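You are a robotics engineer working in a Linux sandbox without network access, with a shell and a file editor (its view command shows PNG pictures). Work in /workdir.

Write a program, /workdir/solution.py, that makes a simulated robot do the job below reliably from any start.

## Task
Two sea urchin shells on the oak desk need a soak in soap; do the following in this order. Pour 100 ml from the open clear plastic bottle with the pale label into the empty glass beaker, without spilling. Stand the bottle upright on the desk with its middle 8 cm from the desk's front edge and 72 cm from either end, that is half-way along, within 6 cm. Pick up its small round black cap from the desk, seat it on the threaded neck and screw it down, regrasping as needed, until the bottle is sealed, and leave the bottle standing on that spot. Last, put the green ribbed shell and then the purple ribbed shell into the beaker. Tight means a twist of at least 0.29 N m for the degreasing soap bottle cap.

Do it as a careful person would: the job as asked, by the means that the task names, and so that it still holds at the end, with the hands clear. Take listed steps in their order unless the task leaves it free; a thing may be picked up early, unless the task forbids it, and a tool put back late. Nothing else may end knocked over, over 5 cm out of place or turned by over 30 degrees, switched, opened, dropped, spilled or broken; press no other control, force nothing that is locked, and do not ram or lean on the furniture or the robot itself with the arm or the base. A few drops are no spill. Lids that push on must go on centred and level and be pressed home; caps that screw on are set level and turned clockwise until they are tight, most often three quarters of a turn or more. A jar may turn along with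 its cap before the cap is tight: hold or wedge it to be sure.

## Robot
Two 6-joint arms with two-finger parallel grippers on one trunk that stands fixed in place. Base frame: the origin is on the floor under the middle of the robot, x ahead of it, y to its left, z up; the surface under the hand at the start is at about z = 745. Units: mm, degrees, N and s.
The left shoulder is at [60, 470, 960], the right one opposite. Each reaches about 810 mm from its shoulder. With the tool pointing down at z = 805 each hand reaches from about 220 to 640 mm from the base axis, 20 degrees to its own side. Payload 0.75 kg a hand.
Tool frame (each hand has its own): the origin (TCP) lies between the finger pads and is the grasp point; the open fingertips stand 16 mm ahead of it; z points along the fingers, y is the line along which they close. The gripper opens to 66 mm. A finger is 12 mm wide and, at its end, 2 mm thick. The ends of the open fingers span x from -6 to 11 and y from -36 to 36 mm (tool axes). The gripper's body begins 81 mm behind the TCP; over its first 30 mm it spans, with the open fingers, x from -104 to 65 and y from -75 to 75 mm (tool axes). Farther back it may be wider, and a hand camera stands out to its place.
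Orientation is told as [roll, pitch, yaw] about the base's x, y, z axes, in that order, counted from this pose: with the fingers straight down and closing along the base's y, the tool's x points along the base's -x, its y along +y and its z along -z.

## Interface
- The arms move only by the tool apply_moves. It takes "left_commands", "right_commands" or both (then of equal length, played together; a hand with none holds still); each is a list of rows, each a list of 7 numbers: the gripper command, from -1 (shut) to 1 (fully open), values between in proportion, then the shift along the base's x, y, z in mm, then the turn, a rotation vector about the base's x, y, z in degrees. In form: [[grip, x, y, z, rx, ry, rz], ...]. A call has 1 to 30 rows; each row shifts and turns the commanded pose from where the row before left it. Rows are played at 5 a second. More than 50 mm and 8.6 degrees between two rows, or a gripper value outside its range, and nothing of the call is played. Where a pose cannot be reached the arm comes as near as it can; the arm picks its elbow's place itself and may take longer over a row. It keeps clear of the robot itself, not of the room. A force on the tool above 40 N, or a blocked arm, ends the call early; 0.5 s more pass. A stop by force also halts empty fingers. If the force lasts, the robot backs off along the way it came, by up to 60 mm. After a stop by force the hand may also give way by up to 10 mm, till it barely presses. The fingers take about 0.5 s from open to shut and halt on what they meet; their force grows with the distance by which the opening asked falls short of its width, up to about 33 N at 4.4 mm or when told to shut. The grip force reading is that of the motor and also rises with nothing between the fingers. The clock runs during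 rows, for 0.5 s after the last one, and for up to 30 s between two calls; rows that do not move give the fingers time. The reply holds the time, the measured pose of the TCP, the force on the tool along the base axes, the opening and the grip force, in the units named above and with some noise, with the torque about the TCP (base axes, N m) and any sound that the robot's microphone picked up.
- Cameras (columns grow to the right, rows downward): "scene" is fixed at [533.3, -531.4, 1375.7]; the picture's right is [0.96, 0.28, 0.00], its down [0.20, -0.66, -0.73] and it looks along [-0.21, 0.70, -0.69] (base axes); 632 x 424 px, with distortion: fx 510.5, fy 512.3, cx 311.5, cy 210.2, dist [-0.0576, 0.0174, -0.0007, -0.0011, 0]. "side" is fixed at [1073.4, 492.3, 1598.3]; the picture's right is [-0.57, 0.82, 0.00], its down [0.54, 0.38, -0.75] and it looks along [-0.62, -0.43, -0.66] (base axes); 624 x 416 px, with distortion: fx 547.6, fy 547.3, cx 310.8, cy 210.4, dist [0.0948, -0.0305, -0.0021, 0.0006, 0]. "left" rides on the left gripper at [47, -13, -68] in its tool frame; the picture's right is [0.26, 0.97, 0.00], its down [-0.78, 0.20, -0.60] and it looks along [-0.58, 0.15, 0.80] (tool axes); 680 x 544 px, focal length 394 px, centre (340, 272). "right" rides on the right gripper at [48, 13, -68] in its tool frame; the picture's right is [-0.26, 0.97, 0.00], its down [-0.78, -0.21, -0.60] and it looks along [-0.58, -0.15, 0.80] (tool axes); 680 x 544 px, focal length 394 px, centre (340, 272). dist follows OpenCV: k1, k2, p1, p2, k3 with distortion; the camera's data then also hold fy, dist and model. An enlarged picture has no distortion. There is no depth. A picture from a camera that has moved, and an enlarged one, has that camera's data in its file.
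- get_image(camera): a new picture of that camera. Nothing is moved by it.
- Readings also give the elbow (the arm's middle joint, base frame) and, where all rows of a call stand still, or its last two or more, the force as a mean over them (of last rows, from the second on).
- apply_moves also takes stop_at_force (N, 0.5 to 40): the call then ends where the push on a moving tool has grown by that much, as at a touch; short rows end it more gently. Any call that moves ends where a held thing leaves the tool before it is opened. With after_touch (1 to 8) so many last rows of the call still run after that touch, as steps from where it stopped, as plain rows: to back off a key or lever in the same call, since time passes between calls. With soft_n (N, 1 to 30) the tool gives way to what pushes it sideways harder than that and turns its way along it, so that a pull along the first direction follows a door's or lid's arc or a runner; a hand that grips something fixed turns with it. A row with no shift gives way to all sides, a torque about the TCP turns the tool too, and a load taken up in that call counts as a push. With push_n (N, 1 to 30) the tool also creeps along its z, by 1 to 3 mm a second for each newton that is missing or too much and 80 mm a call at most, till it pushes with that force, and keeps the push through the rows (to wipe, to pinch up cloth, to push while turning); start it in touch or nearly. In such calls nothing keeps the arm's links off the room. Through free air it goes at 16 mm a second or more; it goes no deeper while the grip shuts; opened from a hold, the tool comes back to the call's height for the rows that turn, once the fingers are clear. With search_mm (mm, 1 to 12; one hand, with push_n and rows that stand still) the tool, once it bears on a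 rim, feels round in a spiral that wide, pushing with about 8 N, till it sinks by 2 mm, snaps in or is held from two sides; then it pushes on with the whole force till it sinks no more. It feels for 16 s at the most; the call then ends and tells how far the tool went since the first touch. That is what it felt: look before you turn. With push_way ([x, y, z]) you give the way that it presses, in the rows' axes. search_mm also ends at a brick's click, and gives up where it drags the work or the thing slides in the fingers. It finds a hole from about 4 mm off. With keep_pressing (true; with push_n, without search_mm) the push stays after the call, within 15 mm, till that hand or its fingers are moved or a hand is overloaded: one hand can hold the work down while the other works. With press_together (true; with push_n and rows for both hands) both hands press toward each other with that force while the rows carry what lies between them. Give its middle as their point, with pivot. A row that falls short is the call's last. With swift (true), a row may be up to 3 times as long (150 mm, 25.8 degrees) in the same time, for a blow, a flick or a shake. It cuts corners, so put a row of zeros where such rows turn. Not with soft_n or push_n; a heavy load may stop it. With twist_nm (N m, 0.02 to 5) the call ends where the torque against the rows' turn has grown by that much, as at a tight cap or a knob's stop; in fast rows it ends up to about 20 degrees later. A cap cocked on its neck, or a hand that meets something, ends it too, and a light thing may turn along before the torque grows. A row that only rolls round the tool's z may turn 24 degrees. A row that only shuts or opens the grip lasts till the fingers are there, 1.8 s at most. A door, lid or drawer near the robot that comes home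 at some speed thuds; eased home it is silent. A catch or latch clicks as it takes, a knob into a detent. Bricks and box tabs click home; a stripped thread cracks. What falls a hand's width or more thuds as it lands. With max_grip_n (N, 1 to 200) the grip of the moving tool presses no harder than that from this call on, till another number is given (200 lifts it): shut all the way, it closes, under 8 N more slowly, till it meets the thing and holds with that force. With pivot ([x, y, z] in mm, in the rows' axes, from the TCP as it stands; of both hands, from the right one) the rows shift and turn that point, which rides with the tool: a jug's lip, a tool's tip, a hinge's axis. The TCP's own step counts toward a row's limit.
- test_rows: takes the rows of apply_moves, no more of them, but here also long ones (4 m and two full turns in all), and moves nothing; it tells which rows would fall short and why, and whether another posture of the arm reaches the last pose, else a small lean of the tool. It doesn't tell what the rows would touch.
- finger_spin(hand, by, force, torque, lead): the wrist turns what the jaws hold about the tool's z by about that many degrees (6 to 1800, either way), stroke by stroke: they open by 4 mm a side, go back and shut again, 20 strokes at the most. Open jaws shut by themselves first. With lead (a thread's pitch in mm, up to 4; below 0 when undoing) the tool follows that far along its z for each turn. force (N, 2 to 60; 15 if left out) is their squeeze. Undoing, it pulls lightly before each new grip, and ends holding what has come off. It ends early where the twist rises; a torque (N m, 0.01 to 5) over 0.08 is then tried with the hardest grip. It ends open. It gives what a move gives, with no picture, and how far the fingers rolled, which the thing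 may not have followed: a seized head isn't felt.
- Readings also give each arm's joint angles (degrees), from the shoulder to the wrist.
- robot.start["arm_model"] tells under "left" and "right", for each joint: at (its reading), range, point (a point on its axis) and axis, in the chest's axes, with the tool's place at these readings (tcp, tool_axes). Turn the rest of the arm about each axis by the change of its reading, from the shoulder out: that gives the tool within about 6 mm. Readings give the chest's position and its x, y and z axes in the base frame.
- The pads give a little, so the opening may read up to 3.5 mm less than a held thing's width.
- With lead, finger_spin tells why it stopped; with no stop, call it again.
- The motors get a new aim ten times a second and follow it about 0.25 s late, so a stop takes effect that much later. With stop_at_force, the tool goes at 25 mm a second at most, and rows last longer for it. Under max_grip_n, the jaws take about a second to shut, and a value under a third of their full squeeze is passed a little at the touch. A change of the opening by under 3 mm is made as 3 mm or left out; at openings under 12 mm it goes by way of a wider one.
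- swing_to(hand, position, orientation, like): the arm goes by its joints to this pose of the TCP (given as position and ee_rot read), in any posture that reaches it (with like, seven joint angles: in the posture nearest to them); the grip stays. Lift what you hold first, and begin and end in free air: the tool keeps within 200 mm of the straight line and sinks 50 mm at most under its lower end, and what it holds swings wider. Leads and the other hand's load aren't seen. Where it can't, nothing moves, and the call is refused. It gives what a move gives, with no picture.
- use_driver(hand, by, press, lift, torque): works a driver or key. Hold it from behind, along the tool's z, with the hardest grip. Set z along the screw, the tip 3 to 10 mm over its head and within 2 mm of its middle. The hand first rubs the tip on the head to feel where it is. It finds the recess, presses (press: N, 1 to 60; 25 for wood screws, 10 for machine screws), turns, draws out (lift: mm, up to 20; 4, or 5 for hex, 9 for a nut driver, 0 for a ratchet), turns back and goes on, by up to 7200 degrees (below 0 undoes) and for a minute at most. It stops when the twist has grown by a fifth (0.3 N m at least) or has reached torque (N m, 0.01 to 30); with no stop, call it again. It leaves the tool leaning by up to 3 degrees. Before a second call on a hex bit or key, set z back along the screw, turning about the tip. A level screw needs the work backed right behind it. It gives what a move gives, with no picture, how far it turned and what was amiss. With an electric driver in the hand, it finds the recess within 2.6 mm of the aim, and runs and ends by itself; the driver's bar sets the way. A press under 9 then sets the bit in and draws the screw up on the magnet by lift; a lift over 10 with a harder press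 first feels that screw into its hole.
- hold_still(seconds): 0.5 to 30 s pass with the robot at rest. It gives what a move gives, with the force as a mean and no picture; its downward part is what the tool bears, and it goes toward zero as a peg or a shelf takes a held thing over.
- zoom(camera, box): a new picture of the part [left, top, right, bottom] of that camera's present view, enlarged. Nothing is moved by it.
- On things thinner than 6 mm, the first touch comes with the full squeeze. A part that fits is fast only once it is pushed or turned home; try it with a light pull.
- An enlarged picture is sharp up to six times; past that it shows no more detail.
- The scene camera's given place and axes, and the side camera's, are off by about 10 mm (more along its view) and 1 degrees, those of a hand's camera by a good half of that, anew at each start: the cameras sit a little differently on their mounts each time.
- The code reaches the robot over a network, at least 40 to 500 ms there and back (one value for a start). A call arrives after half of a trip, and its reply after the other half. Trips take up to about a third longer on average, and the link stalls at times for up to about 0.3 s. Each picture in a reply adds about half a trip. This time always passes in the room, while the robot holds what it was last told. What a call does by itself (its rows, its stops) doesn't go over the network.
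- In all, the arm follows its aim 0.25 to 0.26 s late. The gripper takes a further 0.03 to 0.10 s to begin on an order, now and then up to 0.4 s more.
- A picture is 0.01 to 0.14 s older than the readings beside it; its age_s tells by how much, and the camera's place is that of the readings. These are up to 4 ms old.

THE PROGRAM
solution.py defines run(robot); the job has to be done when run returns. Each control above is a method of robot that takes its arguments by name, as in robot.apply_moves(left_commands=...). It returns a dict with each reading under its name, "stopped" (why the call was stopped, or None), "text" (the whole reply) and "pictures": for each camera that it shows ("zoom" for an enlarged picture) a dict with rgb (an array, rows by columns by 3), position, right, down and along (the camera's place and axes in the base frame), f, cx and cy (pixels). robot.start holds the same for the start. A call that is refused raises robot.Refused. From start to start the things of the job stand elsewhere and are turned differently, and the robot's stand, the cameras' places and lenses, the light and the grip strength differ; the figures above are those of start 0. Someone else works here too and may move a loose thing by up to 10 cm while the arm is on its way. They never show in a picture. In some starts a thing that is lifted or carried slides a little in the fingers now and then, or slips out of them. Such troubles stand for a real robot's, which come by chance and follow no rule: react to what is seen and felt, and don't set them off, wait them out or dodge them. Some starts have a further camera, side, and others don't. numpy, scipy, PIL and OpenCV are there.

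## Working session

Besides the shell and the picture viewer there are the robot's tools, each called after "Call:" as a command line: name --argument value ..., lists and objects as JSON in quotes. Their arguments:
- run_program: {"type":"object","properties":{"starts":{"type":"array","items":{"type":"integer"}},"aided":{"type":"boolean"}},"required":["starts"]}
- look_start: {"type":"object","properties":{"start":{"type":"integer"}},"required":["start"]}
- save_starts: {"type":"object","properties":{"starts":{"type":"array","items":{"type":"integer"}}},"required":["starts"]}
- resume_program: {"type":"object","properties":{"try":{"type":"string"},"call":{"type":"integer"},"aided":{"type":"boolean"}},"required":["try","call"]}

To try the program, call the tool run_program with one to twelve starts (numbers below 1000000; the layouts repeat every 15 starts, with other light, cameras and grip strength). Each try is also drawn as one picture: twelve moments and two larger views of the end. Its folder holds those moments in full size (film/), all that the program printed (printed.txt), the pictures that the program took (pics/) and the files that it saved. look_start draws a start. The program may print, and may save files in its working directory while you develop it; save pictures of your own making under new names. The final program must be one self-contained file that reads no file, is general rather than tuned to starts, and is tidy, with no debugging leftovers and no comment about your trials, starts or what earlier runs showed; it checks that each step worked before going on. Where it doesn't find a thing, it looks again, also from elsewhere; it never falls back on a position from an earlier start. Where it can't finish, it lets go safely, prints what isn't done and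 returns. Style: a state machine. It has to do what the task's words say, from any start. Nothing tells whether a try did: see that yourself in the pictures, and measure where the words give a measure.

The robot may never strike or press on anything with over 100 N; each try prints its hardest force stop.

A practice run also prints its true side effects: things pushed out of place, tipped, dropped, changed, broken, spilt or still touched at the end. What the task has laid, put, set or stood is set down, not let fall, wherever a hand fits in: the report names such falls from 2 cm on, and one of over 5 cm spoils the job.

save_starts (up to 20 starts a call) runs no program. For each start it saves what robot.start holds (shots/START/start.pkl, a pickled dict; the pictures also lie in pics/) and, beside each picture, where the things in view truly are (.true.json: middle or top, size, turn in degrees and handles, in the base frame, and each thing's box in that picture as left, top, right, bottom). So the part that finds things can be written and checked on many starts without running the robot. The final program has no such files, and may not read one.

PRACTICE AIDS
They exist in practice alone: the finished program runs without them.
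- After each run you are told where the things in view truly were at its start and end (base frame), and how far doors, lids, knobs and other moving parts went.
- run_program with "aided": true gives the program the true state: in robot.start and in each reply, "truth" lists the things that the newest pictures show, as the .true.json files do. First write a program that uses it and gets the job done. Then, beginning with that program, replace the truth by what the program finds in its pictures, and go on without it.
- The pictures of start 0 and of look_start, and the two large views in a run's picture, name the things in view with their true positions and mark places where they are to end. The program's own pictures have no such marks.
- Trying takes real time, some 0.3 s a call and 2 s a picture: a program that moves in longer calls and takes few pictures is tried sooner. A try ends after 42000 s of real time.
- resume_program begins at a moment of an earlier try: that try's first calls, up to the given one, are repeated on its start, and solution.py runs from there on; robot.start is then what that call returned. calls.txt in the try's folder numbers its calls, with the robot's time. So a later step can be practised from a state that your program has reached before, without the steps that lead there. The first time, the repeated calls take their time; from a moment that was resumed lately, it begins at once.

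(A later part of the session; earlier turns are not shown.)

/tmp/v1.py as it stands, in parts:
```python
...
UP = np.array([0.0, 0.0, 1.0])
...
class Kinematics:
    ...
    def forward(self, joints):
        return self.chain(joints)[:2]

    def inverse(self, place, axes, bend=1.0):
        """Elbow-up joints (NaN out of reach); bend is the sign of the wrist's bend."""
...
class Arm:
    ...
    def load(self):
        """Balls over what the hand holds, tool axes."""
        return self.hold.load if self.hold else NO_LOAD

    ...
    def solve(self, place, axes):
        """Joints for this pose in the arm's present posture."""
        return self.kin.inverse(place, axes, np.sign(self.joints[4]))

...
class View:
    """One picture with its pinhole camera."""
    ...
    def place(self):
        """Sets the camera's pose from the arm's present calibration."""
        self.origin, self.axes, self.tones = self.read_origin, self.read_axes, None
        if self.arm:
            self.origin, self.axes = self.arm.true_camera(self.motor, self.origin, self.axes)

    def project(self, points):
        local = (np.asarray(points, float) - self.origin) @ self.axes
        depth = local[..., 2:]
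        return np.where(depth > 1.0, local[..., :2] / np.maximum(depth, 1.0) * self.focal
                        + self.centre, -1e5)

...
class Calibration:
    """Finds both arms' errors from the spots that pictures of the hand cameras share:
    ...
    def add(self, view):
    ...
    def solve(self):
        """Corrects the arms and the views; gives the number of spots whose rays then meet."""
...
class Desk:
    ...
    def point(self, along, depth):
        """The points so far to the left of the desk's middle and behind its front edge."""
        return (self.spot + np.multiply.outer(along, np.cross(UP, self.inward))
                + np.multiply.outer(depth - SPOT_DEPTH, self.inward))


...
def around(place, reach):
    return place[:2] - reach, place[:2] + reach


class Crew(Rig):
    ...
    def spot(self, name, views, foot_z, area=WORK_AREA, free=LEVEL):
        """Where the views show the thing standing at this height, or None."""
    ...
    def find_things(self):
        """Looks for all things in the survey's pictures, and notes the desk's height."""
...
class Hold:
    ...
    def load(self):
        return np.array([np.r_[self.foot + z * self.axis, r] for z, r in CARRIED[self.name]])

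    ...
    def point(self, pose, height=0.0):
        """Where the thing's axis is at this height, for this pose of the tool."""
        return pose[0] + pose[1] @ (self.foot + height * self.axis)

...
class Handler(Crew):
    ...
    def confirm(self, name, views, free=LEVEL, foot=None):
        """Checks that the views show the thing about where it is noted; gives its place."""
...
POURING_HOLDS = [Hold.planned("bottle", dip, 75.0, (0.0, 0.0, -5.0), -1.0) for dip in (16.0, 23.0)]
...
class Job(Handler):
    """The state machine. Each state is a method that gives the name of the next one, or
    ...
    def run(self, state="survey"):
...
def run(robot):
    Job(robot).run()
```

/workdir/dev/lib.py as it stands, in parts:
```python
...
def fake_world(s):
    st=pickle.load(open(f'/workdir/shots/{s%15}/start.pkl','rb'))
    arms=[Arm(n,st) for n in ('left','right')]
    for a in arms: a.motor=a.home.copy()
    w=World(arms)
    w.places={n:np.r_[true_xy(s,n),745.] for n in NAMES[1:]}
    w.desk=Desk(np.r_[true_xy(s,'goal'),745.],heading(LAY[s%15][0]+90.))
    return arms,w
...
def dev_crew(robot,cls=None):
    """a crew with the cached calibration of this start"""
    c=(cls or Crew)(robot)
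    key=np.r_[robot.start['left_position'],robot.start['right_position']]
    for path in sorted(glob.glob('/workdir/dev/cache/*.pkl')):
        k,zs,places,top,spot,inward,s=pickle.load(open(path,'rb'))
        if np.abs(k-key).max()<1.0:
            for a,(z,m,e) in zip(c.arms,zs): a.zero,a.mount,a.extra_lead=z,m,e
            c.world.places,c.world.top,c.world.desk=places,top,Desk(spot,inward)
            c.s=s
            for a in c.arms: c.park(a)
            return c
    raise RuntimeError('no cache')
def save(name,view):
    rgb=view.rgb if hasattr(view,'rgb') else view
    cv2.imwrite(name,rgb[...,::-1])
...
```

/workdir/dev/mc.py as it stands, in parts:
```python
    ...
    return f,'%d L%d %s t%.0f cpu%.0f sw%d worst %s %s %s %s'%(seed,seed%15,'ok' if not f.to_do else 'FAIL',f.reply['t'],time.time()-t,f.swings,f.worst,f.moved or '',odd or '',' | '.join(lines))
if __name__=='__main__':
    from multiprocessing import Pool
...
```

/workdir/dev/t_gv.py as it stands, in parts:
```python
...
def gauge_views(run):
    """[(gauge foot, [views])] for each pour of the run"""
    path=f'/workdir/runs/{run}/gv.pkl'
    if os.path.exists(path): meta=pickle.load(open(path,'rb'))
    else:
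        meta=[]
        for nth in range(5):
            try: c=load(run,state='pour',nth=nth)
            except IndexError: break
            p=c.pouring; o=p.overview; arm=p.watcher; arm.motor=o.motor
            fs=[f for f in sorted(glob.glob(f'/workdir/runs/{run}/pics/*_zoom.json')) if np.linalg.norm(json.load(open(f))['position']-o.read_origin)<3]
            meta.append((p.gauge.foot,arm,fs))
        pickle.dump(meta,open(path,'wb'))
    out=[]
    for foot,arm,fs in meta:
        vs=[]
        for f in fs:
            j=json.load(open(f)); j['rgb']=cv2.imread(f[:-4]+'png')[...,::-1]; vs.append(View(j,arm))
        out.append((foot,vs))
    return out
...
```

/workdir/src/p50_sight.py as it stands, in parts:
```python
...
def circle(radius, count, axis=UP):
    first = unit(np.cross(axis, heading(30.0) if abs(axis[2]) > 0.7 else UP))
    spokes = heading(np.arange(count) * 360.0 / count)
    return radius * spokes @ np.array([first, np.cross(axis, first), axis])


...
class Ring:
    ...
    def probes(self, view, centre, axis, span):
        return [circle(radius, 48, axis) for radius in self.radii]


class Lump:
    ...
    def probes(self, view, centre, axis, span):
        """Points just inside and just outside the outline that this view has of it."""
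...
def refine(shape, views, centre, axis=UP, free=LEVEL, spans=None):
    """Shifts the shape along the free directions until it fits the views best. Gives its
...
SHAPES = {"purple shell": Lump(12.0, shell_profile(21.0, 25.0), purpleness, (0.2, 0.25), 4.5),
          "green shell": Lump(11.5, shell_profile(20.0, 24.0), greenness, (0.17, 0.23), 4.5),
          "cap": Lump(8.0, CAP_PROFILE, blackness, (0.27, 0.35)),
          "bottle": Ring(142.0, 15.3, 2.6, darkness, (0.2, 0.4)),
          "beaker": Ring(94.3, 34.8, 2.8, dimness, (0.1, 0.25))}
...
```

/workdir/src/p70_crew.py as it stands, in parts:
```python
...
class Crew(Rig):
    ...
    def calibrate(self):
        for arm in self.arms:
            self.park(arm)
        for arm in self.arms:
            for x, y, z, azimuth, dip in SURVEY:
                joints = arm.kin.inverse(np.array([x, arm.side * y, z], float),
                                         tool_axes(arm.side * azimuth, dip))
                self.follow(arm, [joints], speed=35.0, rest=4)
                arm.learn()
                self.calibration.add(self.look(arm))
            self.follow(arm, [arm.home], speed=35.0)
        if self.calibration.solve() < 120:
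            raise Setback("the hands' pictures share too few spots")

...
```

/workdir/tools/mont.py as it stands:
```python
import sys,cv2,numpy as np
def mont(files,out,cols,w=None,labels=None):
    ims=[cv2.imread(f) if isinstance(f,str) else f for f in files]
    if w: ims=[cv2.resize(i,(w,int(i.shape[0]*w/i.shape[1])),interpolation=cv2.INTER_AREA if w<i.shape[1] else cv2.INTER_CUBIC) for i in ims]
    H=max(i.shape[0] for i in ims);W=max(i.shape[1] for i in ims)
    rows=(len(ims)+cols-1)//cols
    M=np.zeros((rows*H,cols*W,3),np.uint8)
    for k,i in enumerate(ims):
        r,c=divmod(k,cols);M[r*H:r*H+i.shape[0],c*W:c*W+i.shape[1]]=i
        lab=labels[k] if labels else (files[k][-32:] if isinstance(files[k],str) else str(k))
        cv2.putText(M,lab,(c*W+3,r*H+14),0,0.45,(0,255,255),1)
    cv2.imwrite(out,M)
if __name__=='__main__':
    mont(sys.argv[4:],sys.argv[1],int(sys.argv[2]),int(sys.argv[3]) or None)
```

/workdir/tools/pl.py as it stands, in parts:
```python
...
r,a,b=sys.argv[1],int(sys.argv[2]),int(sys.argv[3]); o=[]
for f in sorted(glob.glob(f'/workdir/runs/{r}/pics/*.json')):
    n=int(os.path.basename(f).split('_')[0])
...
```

```bash
cd /workdir; R=runs/032_start73/pics; S=runs/032_start74/pics; python tools/mont.py view/m.png 4 400 $R/221_right.png $R/227_right.png $R/255_right.png $S/108_left.png $S/112_right.png $S/113_zoom.png $S/116_zoom.png $S/123_zoom.png $S/262_zoom.png $S/267_zoom.png $S/273_zoom.png $S/424_zoom.png
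```

```text
(no output)
```

View /workdir/view/m.png

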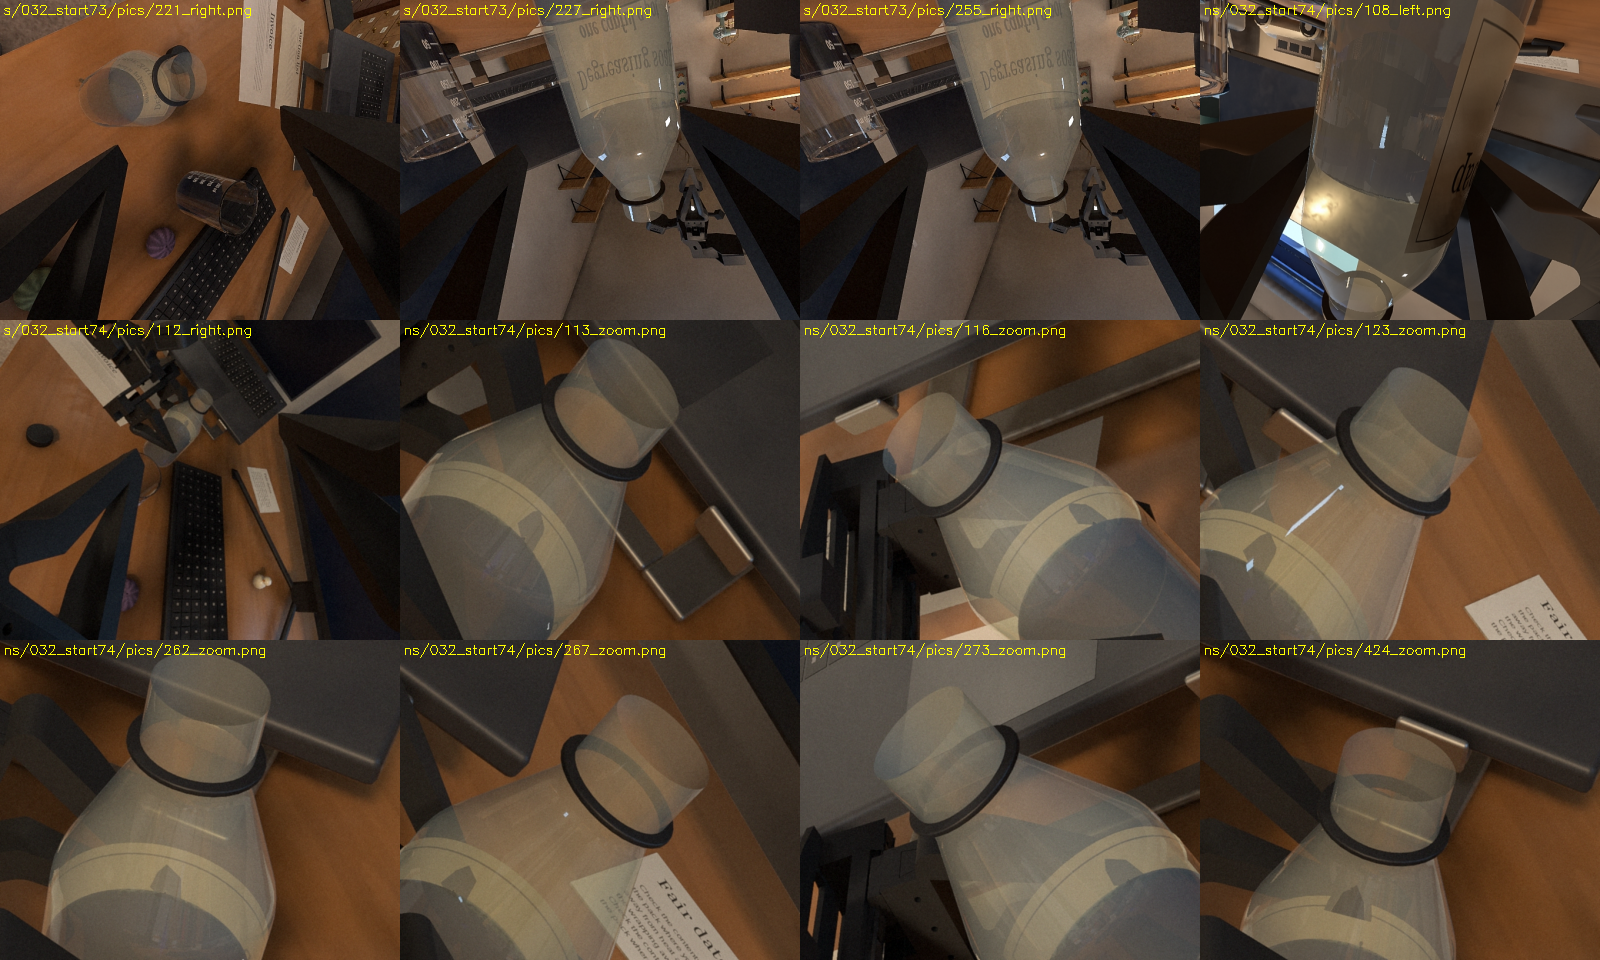

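```bash
cd /workdir/dev; cat > t_new.py <<'EOF'
"""replay of runs without checkpoints"""
from lib import *
import lib,json,types
def replay(run):
    path=f'/workdir/runs/{run}'; s=int(run.split('start')[1])
    st=pickle.load(open(f'/workdir/shots/{s%15}/start.pkl','rb'))
    c=Job(types.SimpleNamespace(start=st)); V={}
    for arm in c.arms:
        j=st['pictures'][arm.name]; p0,A0=arm.kin.forward(arm.motor)
        R=A0.T@np.column_stack([j['right'],j['down'],j['along']]); arm.Ro=R,A0.T@(j['position']-p0)
    last=None
    for f in sorted(glob.glob(path+'/pics/*.json')):
        n,kind=os.path.basename(f)[:-5].split('_'); n=int(n)
        if n==0 or kind not in('left','right','zoom'): continue
        j=json.load(open(f)); j['rgb']=cv2.imread(f[:-4]+'png')[...,::-1]
        arm=c.arms[kind=='right'] if kind!='zoom' else min(c.arms,key=lambda a:np.linalg.norm(getattr(a,'eye',0)-np.array(j['position'])))
        arm.eye=np.array(j['position']); R,o=arm.Ro
        A=Rotation.from_matrix(np.column_stack([j['right'],j['down'],j['along']])@R.T).as_matrix(); p=j['position']-A@o
        qs=[arm.kin.inverse(p,A,b) for b in(1.,-1.)]
        arm.motor,arm.width=(qs[0] if n<59 else min(qs,key=lambda q:abs(q[3]))),66.; V[n]=View(j,arm)
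    cp=path+'/recal.pkl'
    if not os.path.exists(cp):
        for v in list(V.values())[:20]: c.calibration.add(v)
        k=c.calibration.solve(); pickle.dump((k,[(a.zero,a.mount) for a in c.arms]),open(cp,'wb'))
    c.agree,zs=pickle.load(open(cp,'rb'))
    for a,z in zip(c.arms,zs): a.zero,a.mount=z
    for v in V.values(): v.place()
    c.calibration.views=list(V.values())[:20]
    return c,V
if __name__=='__main__':
    c,V=replay('032_start73'); print(c.agree,[(a.zero,a.mount) for a in c.arms]); c.find_things()
    top=c.world.top; c.world.places.pop('bottle')
    for n in (216,221,237,241): f=c.spot('bottle',[V[n]],top,around(np.array([323.,159]),60))
    f=c.spot('bottle',[V[221]],top,around(np.array([323.,159]),60)); c.world.places['bottle']=f
    for a in (([V[227]],V[227].axes.T[:2]),([V[221],V[227]],np.eye(3))):
        try: c.confirm('bottle',*a)
        except Missing: print('missing')
    print(refine(SHAPES['bottle'],[V[227]],f+142*UP,free=V[227].axes.T[:2],spans=(10,3,1)))
    print(refine(SHAPES['bottle'],[V[221],V[227]],f+142*UP,free=np.eye(3),spans=(10,3,1)))
    c,V=replay('032_start74'); print(c.agree); c.find_things(); top=c.world.top; c.world.places={}
    for n,m in((113,108),(116,108),(123,108),(262,258),(267,258),(273,258),(344,335),(349,335),(355,335),(424,415)):
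        a=c.arms[0]; h=POURING_HOLDS[m==335]; foot=h.point(a.kin.forward(V[m].motor+a.zero)); print(n,foot.round(),end=' ')
        c.spot('bottle',[V[n]],foot[2],around(foot,15))
EOF
python t_new.py
```

```text
505 [(array([-1.35,  0.24, -0.22,  3.95, -3.02, -1.8 ]), array([-1.92,  3.45,  0.74,  0.12,  0.12, -0.04])), (array([-1.12, -0.05,  0.06,  2.39,  0.77, -0.82]), array([-8.46,  4.21, -1.84, -0.36,  0.44, -0.05]))]
spot purple shell 20 [520.1  101.7  757.07] 1.75 0.49 10.4
spot green shell 20 [441.1  -12.73 758.37] 1.05 0.23 8.6
spot cap 20 [339.7  273.35 752.92] 1.72 0.44 5.0
spot cap 20 [ 727.55 -139.53  761.27] 1.45 0.32 6.3
spot cap 20 [753.85 347.25 751.6 ] 1.37 0.26 8.0
spot bottle 20 [394.05 172.5  886.27] 0.41 0.43 7.8
spot beaker 20 [511.55 187.9  838.3 ] 0.14 0.19 9.9
spot bottle 1 [333.2  162.   886.92] 0.33 0.65 1.0
spot bottle 1 [332.55 163.35 886.92] 0.26 0.55 1.0
spot bottle 1 [332.15 161.8  886.92] 0.22 0.67 0.6
spot bottle 1 [333.85 161.7  886.92] 0.28 0.58 1.0
spot bottle 1 [332.55 163.35 886.92] 0.26 0.55 1.0
confirm bottle 1 [-2.52  0.21  1.56] 0.07 1.0
missing
confirm bottle 2 [-0.7 -2.1  2.8] 0.32 2.0
(array([327.54, 168.53, 880.9 ]), np.float64(0.10619257046626164), np.float64(1.0))
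(array([331.8 , 161.35, 889.67]), np.float64(0.3210951995849609), np.float64(2.0))
631
spot purple shell 20 [492.1  108.62 755.18] 1.85 0.57 11.1
spot green shell 20 [414.25  57.23 755.25] 1.30 0.37 10.6
spot cap 20 [325.75 319.43 751.36] 2.22 0.56 5.6
spot cap 20 [727.25 -89.65 746.54] 1.45 0.27 8.0
spot bottle 20 [318.1   73.65 884.36] 0.23 0.34 7.0
spot beaker 20 [459.45 257.3  836.87] 0.37 0.42 7.9
113 [506. 345. 773.] spot bottle 1 [504.2  338.86 915.17] 0.07 0.07 1.0
116 [506. 345. 773.] spot bottle 1 [514.4  343.96 915.17] 0.05 0.15 1.0
123 [506. 345. 773.] 262 [554. 316. 773.] spot bottle 1 [546.47 309.79 915.32] 0.08 0.08 1.0
267 [554. 316. 773.] 273 [554. 316. 773.] 344 [547. 317. 775.] spot bottle 1 [542.42 308.94 917.34] 0.06 0.10 1.0
349 [547. 317. 775.] 355 [547. 317. 775.] 424 [549. 317. 780.] spot bottle 1 [539.36 307.6  921.85] 0.13 0.44 1.0
```

```bash
cd /workdir/dev; cat > /tmp/t.py <<'EOF'
import sys; sys.path.insert(0,'/workdir/dev')
from t_new import *
def draw(v,ce,S=SHAPES['bottle'],half=34):
    p=v.project(ce); k=v.focal[0]/np.linalg.norm(ce-v.origin); sc=200/(half*k)
    M=np.array([[sc,0,200-sc*p[0]],[0,sc,200-sc*p[1]]]); im=cv2.warpAffine(v.rgb,M,(400,400),flags=cv2.INTER_CUBIC); im=np.clip(im*1.6,0,255).astype(np.uint8)
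    for pr,col in zip(S.probes(v,ce,UP,1),((0,255,0),(255,0,0),(0,255,255))):
        for q in (v.project(ce+pr)-p)*sc+200: cv2.circle(im,tuple(q.round().astype(int)),1,col,-1)
    return im
ims=[]
c,V=replay('032_start73')
for n in (221,227,255,280): ims.append(draw(V[n],np.array([332.55,163.35,886.92])))
print(V[227].motor)
c,V=replay('032_start74')
for n,m in((113,108),(116,108),(123,108),(262,258),(267,258),(273,258),(344,335),(424,415)):
    a=c.arms[0]; h=POURING_HOLDS[m==335]; foot=h.point(a.kin.forward(V[m].motor+a.zero)); ims.append(draw(V[n],foot+142*UP))
    print(n,[(r[0]-foot-142*UP,r[1].round(2)) for r in [refine(SHAPES['bottle'],[V[n]],foot+142*UP+[-8,-5,0],spans=(8,3,1))]],V[m].motor.round())
print([(a.zero,a.mount) for a in c.arms])
save('/workdir/view/m.png',np.vstack([np.hstack(ims[i:i+4]) for i in range(0,len(ims),4)]))
EOF
python /tmp/t.py
```

```text
[ 61.9   48.73  96.64 -24.26 -48.7   12.86]
113 [(array([-4.  , -5.75,  0.  ]), np.float64(0.07))] [ -8.  29. 134.  25. -59.  -9.]
116 [(array([-18.,  -2.,   0.]), np.float64(0.11))] [ -8.  29. 134.  25. -59.  -9.]
123 [(array([ -5.25, -10.25,   0.  ]), np.float64(0.06))] [ -8.  29. 134.  25. -59.  -9.]
262 [(array([-0.5 , -8.75,  0.  ]), np.float64(0.1))] [-14.  33. 124.  14. -51.  -7.]
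267 [(array([ 2.75, -2.  ,  0.  ]), np.float64(0.04))] [-14.  33. 124.  14. -51.  -7.]
273 [(array([-8., -3.,  0.]), np.float64(0.14))] [-14.  33. 124.  14. -51.  -7.]
344 [(array([-4.25, -7.75,  0.  ]), np.float64(0.1))] [-17.  28. 125.   3. -41.  -3.]
424 [(array([-9.5, -9. ,  0. ]), np.float64(0.44))] [-17.  31. 126.   3. -53.  -3.]
[(array([ 0.18,  0.34, -0.25, -1.14,  0.94,  2.05]), array([ 5.79,  3.68, -8.91,  0.33,  0.39, -0.  ])), (array([ 0.14,  0.07,  0.15, -1.56,  2.39, -2.31]), array([  0.92,  -5.33, -10.96,  -0.31,   0.8 ,   0.  ]))]
```

View /workdir/view/m.png

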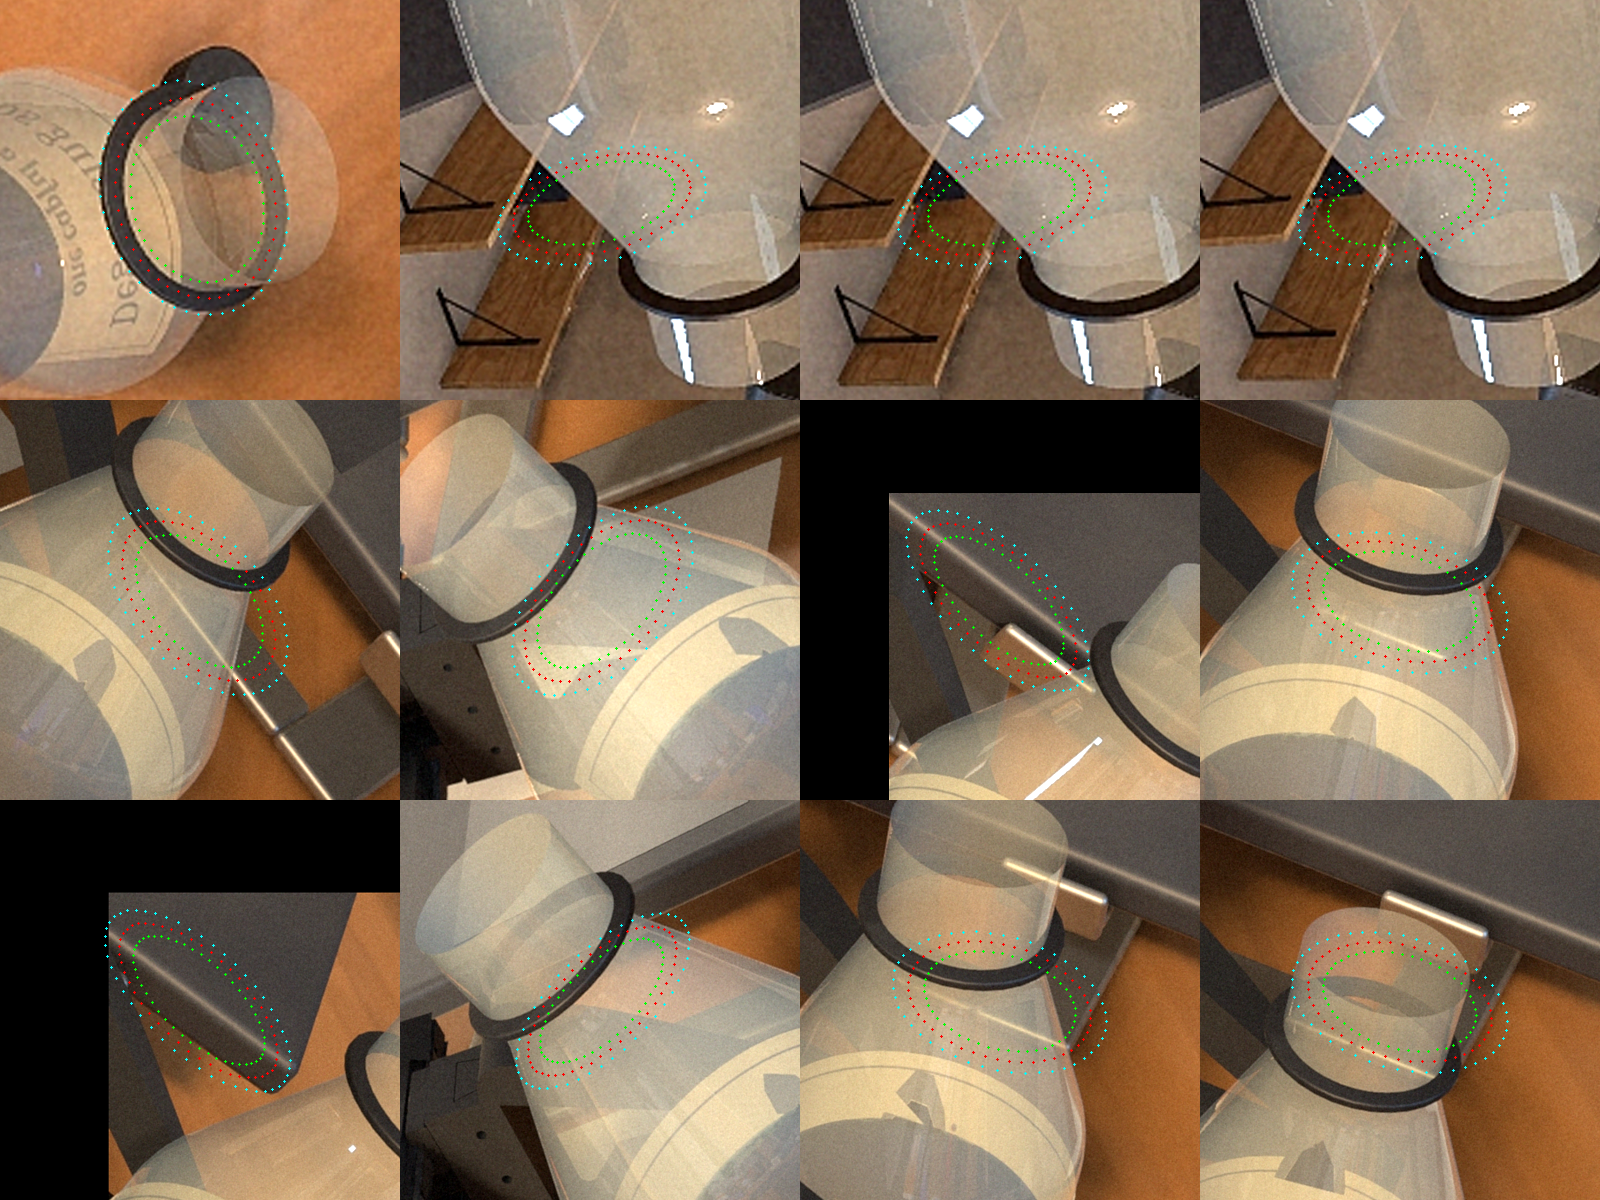

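Call:
save_starts --starts '[73,74,76]'

```text
shots/73: start.pkl, pics/000_scene.true.json, pics/000_right.true.json, pics/000_left.true.json, pics/000_side.true.json
shots/74: start.pkl, pics/000_scene.true.json, pics/000_right.true.json, pics/000_left.true.json, pics/000_side.true.json
shots/76: start.pkl, pics/000_scene.true.json, pics/000_right.true.json, pics/000_left.true.json, pics/000_side.true.json
```

```bash
cd /workdir/dev; sed -i 's#shots/{s%15}#shots/{s}#' t_new.py; rm ../runs/032*/recal.pkl; python t_new.py; python /tmp/t.py
```

```text
505 [(array([-1.35,  0.24, -0.21,  3.95, -3.02, -1.79]), array([-1.92,  3.45,  0.75,  0.11,  0.12, -0.04])), (array([-1.12, -0.05,  0.06,  2.38,  0.77, -0.82]), array([-8.43,  4.21, -1.83, -0.36,  0.44, -0.05]))]
spot purple shell 20 [520.12 101.78 757.05] 1.75 0.49 10.4
spot green shell 20 [441.   -12.53 758.35] 1.05 0.23 8.6
spot cap 20 [339.73 273.25 753.  ] 1.72 0.43 5.0
spot cap 20 [ 727.73 -139.53  761.15] 1.45 0.32 6.2
spot cap 20 [753.85 347.35 751.48] 1.37 0.26 8.0
spot bottle 20 [394.05 172.5  886.25] 0.41 0.43 7.8
spot beaker 20 [511.65 188.   838.23] 0.14 0.19 9.9
spot bottle 1 [333.2 162.1 887. ] 0.32 0.65 1.0
spot bottle 1 [332.55 163.25 887.  ] 0.27 0.56 1.0
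spot bottle 1 [332.05 161.9  887.  ] 0.22 0.67 0.6
spot bottle 1 [333.85 161.6  887.  ] 0.28 0.58 1.0
spot bottle 1 [332.55 163.25 887.  ] 0.27 0.56 1.0
confirm bottle 1 [-2.54  0.31  1.39] 0.07 1.0
missing
confirm bottle 2 [-0.6 -2.1  2.7] 0.32 2.0
(array([327.54, 168.43, 880.97]), np.float64(0.10515785217285156), np.float64(1.0))
(array([331.8 , 161.25, 889.75]), np.float64(0.3224295425415039), np.float64(2.0))
631
spot purple shell 20 [492.2  108.62 754.98] 1.85 0.57 11.1
spot green shell 20 [414.25  57.23 755.25] 1.30 0.37 10.6
spot cap 20 [325.68 319.4  751.29] 2.22 0.56 5.7
spot cap 20 [727.6  -89.62 746.39] 1.46 0.27 7.9
spot bottle 20 [318.1   73.55 884.39] 0.24 0.34 7.1
spot beaker 20 [459.45 257.3  836.83] 0.38 0.43 7.9
113 [506. 345. 773.] spot bottle 1 [500.17 339.16 915.4 ] 0.07 0.06 1.0
116 [506. 345. 773.] spot bottle 1 [514.37 343.76 915.4 ] 0.05 0.15 1.0
123 [506. 345. 773.] 262 [554. 316. 774.] spot bottle 1 [546.16 309.69 915.56] 0.07 0.08 1.0
267 [554. 316. 774.] 273 [554. 316. 774.] 344 [547. 317. 776.] spot bottle 1 [542.24 308.72 917.58] 0.06 0.10 1.0
spot bottle 1 [554.74 324.77 917.58] 0.05 0.07 1.0
349 [547. 317. 776.] 355 [547. 317. 776.] 424 [549. 316. 780.] spot bottle 1 [539.26 307.51 922.09] 0.15 0.44 1.0
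[ 61.82  48.79  96.54 -24.43 -48.67  12.99]
113 [(array([-4.  , -5.75,  0.  ]), np.float64(0.07))] [ -8.  29. 134.  25. -59.  -9.]
116 [(array([-18.,  -2.,   0.]), np.float64(0.11))] [ -8.  29. 134.  25. -59.  -9.]
123 [(array([ -6.5, -12. ,   0. ]), np.float64(0.07))] [ -8.  29. 134.  25. -59.  -9.]
262 [(array([-0.75, -8.75,  0.  ]), np.float64(0.1))] [-14.  33. 124.  14. -51.  -7.]
267 [(array([ 4., -1.,  0.]), np.float64(0.04))] [-14.  33. 124.  14. -51.  -7.]
273 [(array([-8., -3.,  0.]), np.float64(0.14))] [-14.  33. 124.  14. -51.  -7.]
344 [(array([-4.25, -7.75,  0.  ]), np.float64(0.1))] [-17.  28. 125.   3. -41.  -3.]
424 [(array([-9.75, -8.75,  0.  ]), np.float64(0.43))] [-17.  31. 126.   3. -53.  -3.]
[(array([ 0.18,  0.34, -0.26, -1.14,  0.94,  2.04]), array([ 5.79,  3.66, -8.94,  0.33,  0.4 , -0.  ])), (array([ 0.14,  0.07,  0.14, -1.56,  2.39, -2.31]), array([  0.88,  -5.34, -10.96,  -0.31,   0.8 ,   0.  ]))]
```

View /workdir/view/m.png

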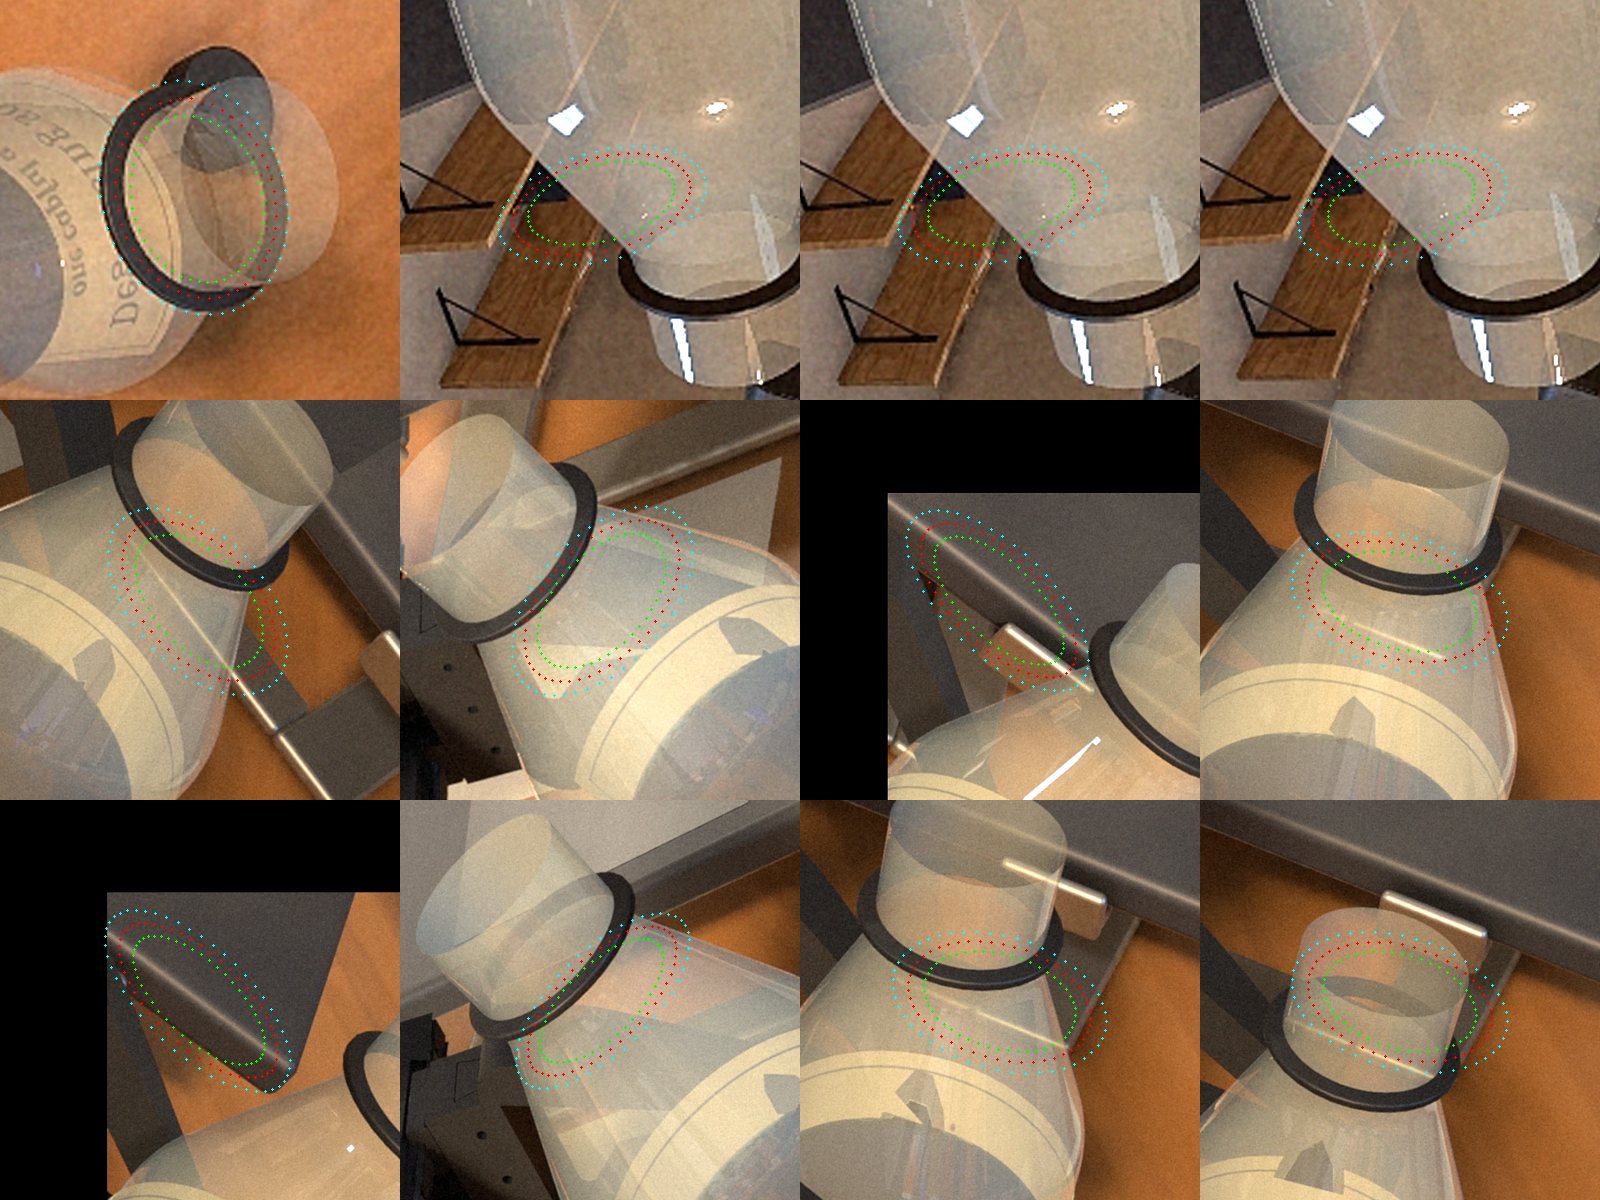

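```bash
cd /workdir/dev; cat > /tmp/t2.py <<'EOF'
import sys; sys.path.insert(0,'/workdir/dev')
from t_new import *
for run in ('032_start73','032_start74'):
    c,V=replay(run); print([(n,v.arm.name[0],*v.motor[3:].round().astype(int).tolist()) for n,v in list(V.items())[:23]])
    for a in c.arms: a.zero=np.zeros(6); a.mount=np.zeros(6)
    cal=Calibration(c.arms)
    for v in list(V.values())[:20]: v.place(); cal.add(v)
    print([len(f[0]) for f in cal.found])
    M=np.zeros((20,20),int)
    for p in cal.pairs: M[p[0][0],p[1][0]]=M[p[1][0],p[0][0]]=len(p[0])
    print(M.sum(0),'LL',M[:10,:10].sum()//2,'RR',M[10:,10:].sum()//2,'LR',M[:10,10:].sum(),cal.solve())
    if '73' in run:
        a=c.arms[1]; p,A=a.kin.forward(V[227].motor+a.zero); print('bottle in tool',(np.array([332.55,163.3,825])-p)@A, 'y axis',A[:,1])
EOF
python /tmp/t2.py; cd ..; python tools/mont.py view/m.png 5 320 $(ls runs/032_start73/pics/0*t.png | sed -n 3,22p)
```

```text
[(5, 'l', 0, 110, -2), (8, 'l', -10, 104, -70), (10, 'l', -4, 83, -135), (13, 'l', 9, 91, -60), (15, 'l', 30, 62, -75), (18, 'l', 5, 77, -31), (21, 'l', -37, 60, 84), (23, 'l', 4, 107, 41), (26, 'l', 0, 93, 134), (29, 'l', -2, 92, -10), (33, 'r', 0, 109, 2), (35, 'r', 10, 104, 70), (38, 'r', 4, 84, 135), (40, 'r', -9, 91, 60), (43, 'r', -30, 62, 76), (45, 'r', -6, 77, 31), (48, 'r', 38, 59, -85), (50, 'r', -4, 106, -42), (53, 'r', 0, 93, -134), (56, 'r', 2, 92, 11), (60, 'l', 34, 87, 46), (64, 'l', -28, 51, -4), (67, 'l', -30, 76, -14)]
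[1400, 2333, 1401, 1851, 903, 1187, 1909, 1405, 977, 1246, 2500, 2500, 2500, 2500, 2488, 2500, 2500, 2500, 2500, 2500]
[147 240  38  66  64 131  16 121  40  69  59  86  13  65  12  42   0   0  13   0] LL 397 RR 76 LR 138 505
bottle in tool [-1.05 -1.4  63.84] y axis [-0.97  0.22 -0.01]
[(5, 'l', -1, 110, -2), (8, 'l', -10, 104, -70), (10, 'l', -4, 84, -135), (13, 'l', 9, 91, -60), (15, 'l', 31, 62, -75), (18, 'l', 5, 76, -31), (20, 'l', -37, 60, 84), (23, 'l', 4, 107, 42), (25, 'l', 0, 93, 134), (28, 'l', -2, 92, -10), (32, 'r', 0, 109, 2), (34, 'r', 9, 104, 70), (37, 'r', 4, 84, 135), (39, 'r', -9, 92, 60), (42, 'r', -30, 61, 76), (44, 'r', -5, 76, 31), (47, 'r', 38, 59, -85), (49, 'r', -4, 106, -42), (52, 'r', 0, 92, -134), (55, 'r', 1, 92, 10), (59, 'l', 42, 80, 43), (63, 'l', -27, 55, 18), (66, 'l', -49, 69, -7)]
[1775, 1813, 1329, 1742, 802, 923, 1593, 1315, 979, 949, 2500, 2500, 2500, 2500, 2500, 2500, 2500, 2500, 2500, 2500]
[206 195  45  57  82  95 107 201  54  97  90  50   0  80  39  12   0  13   0  31] LL 545 RR 133 LR 49 631
```

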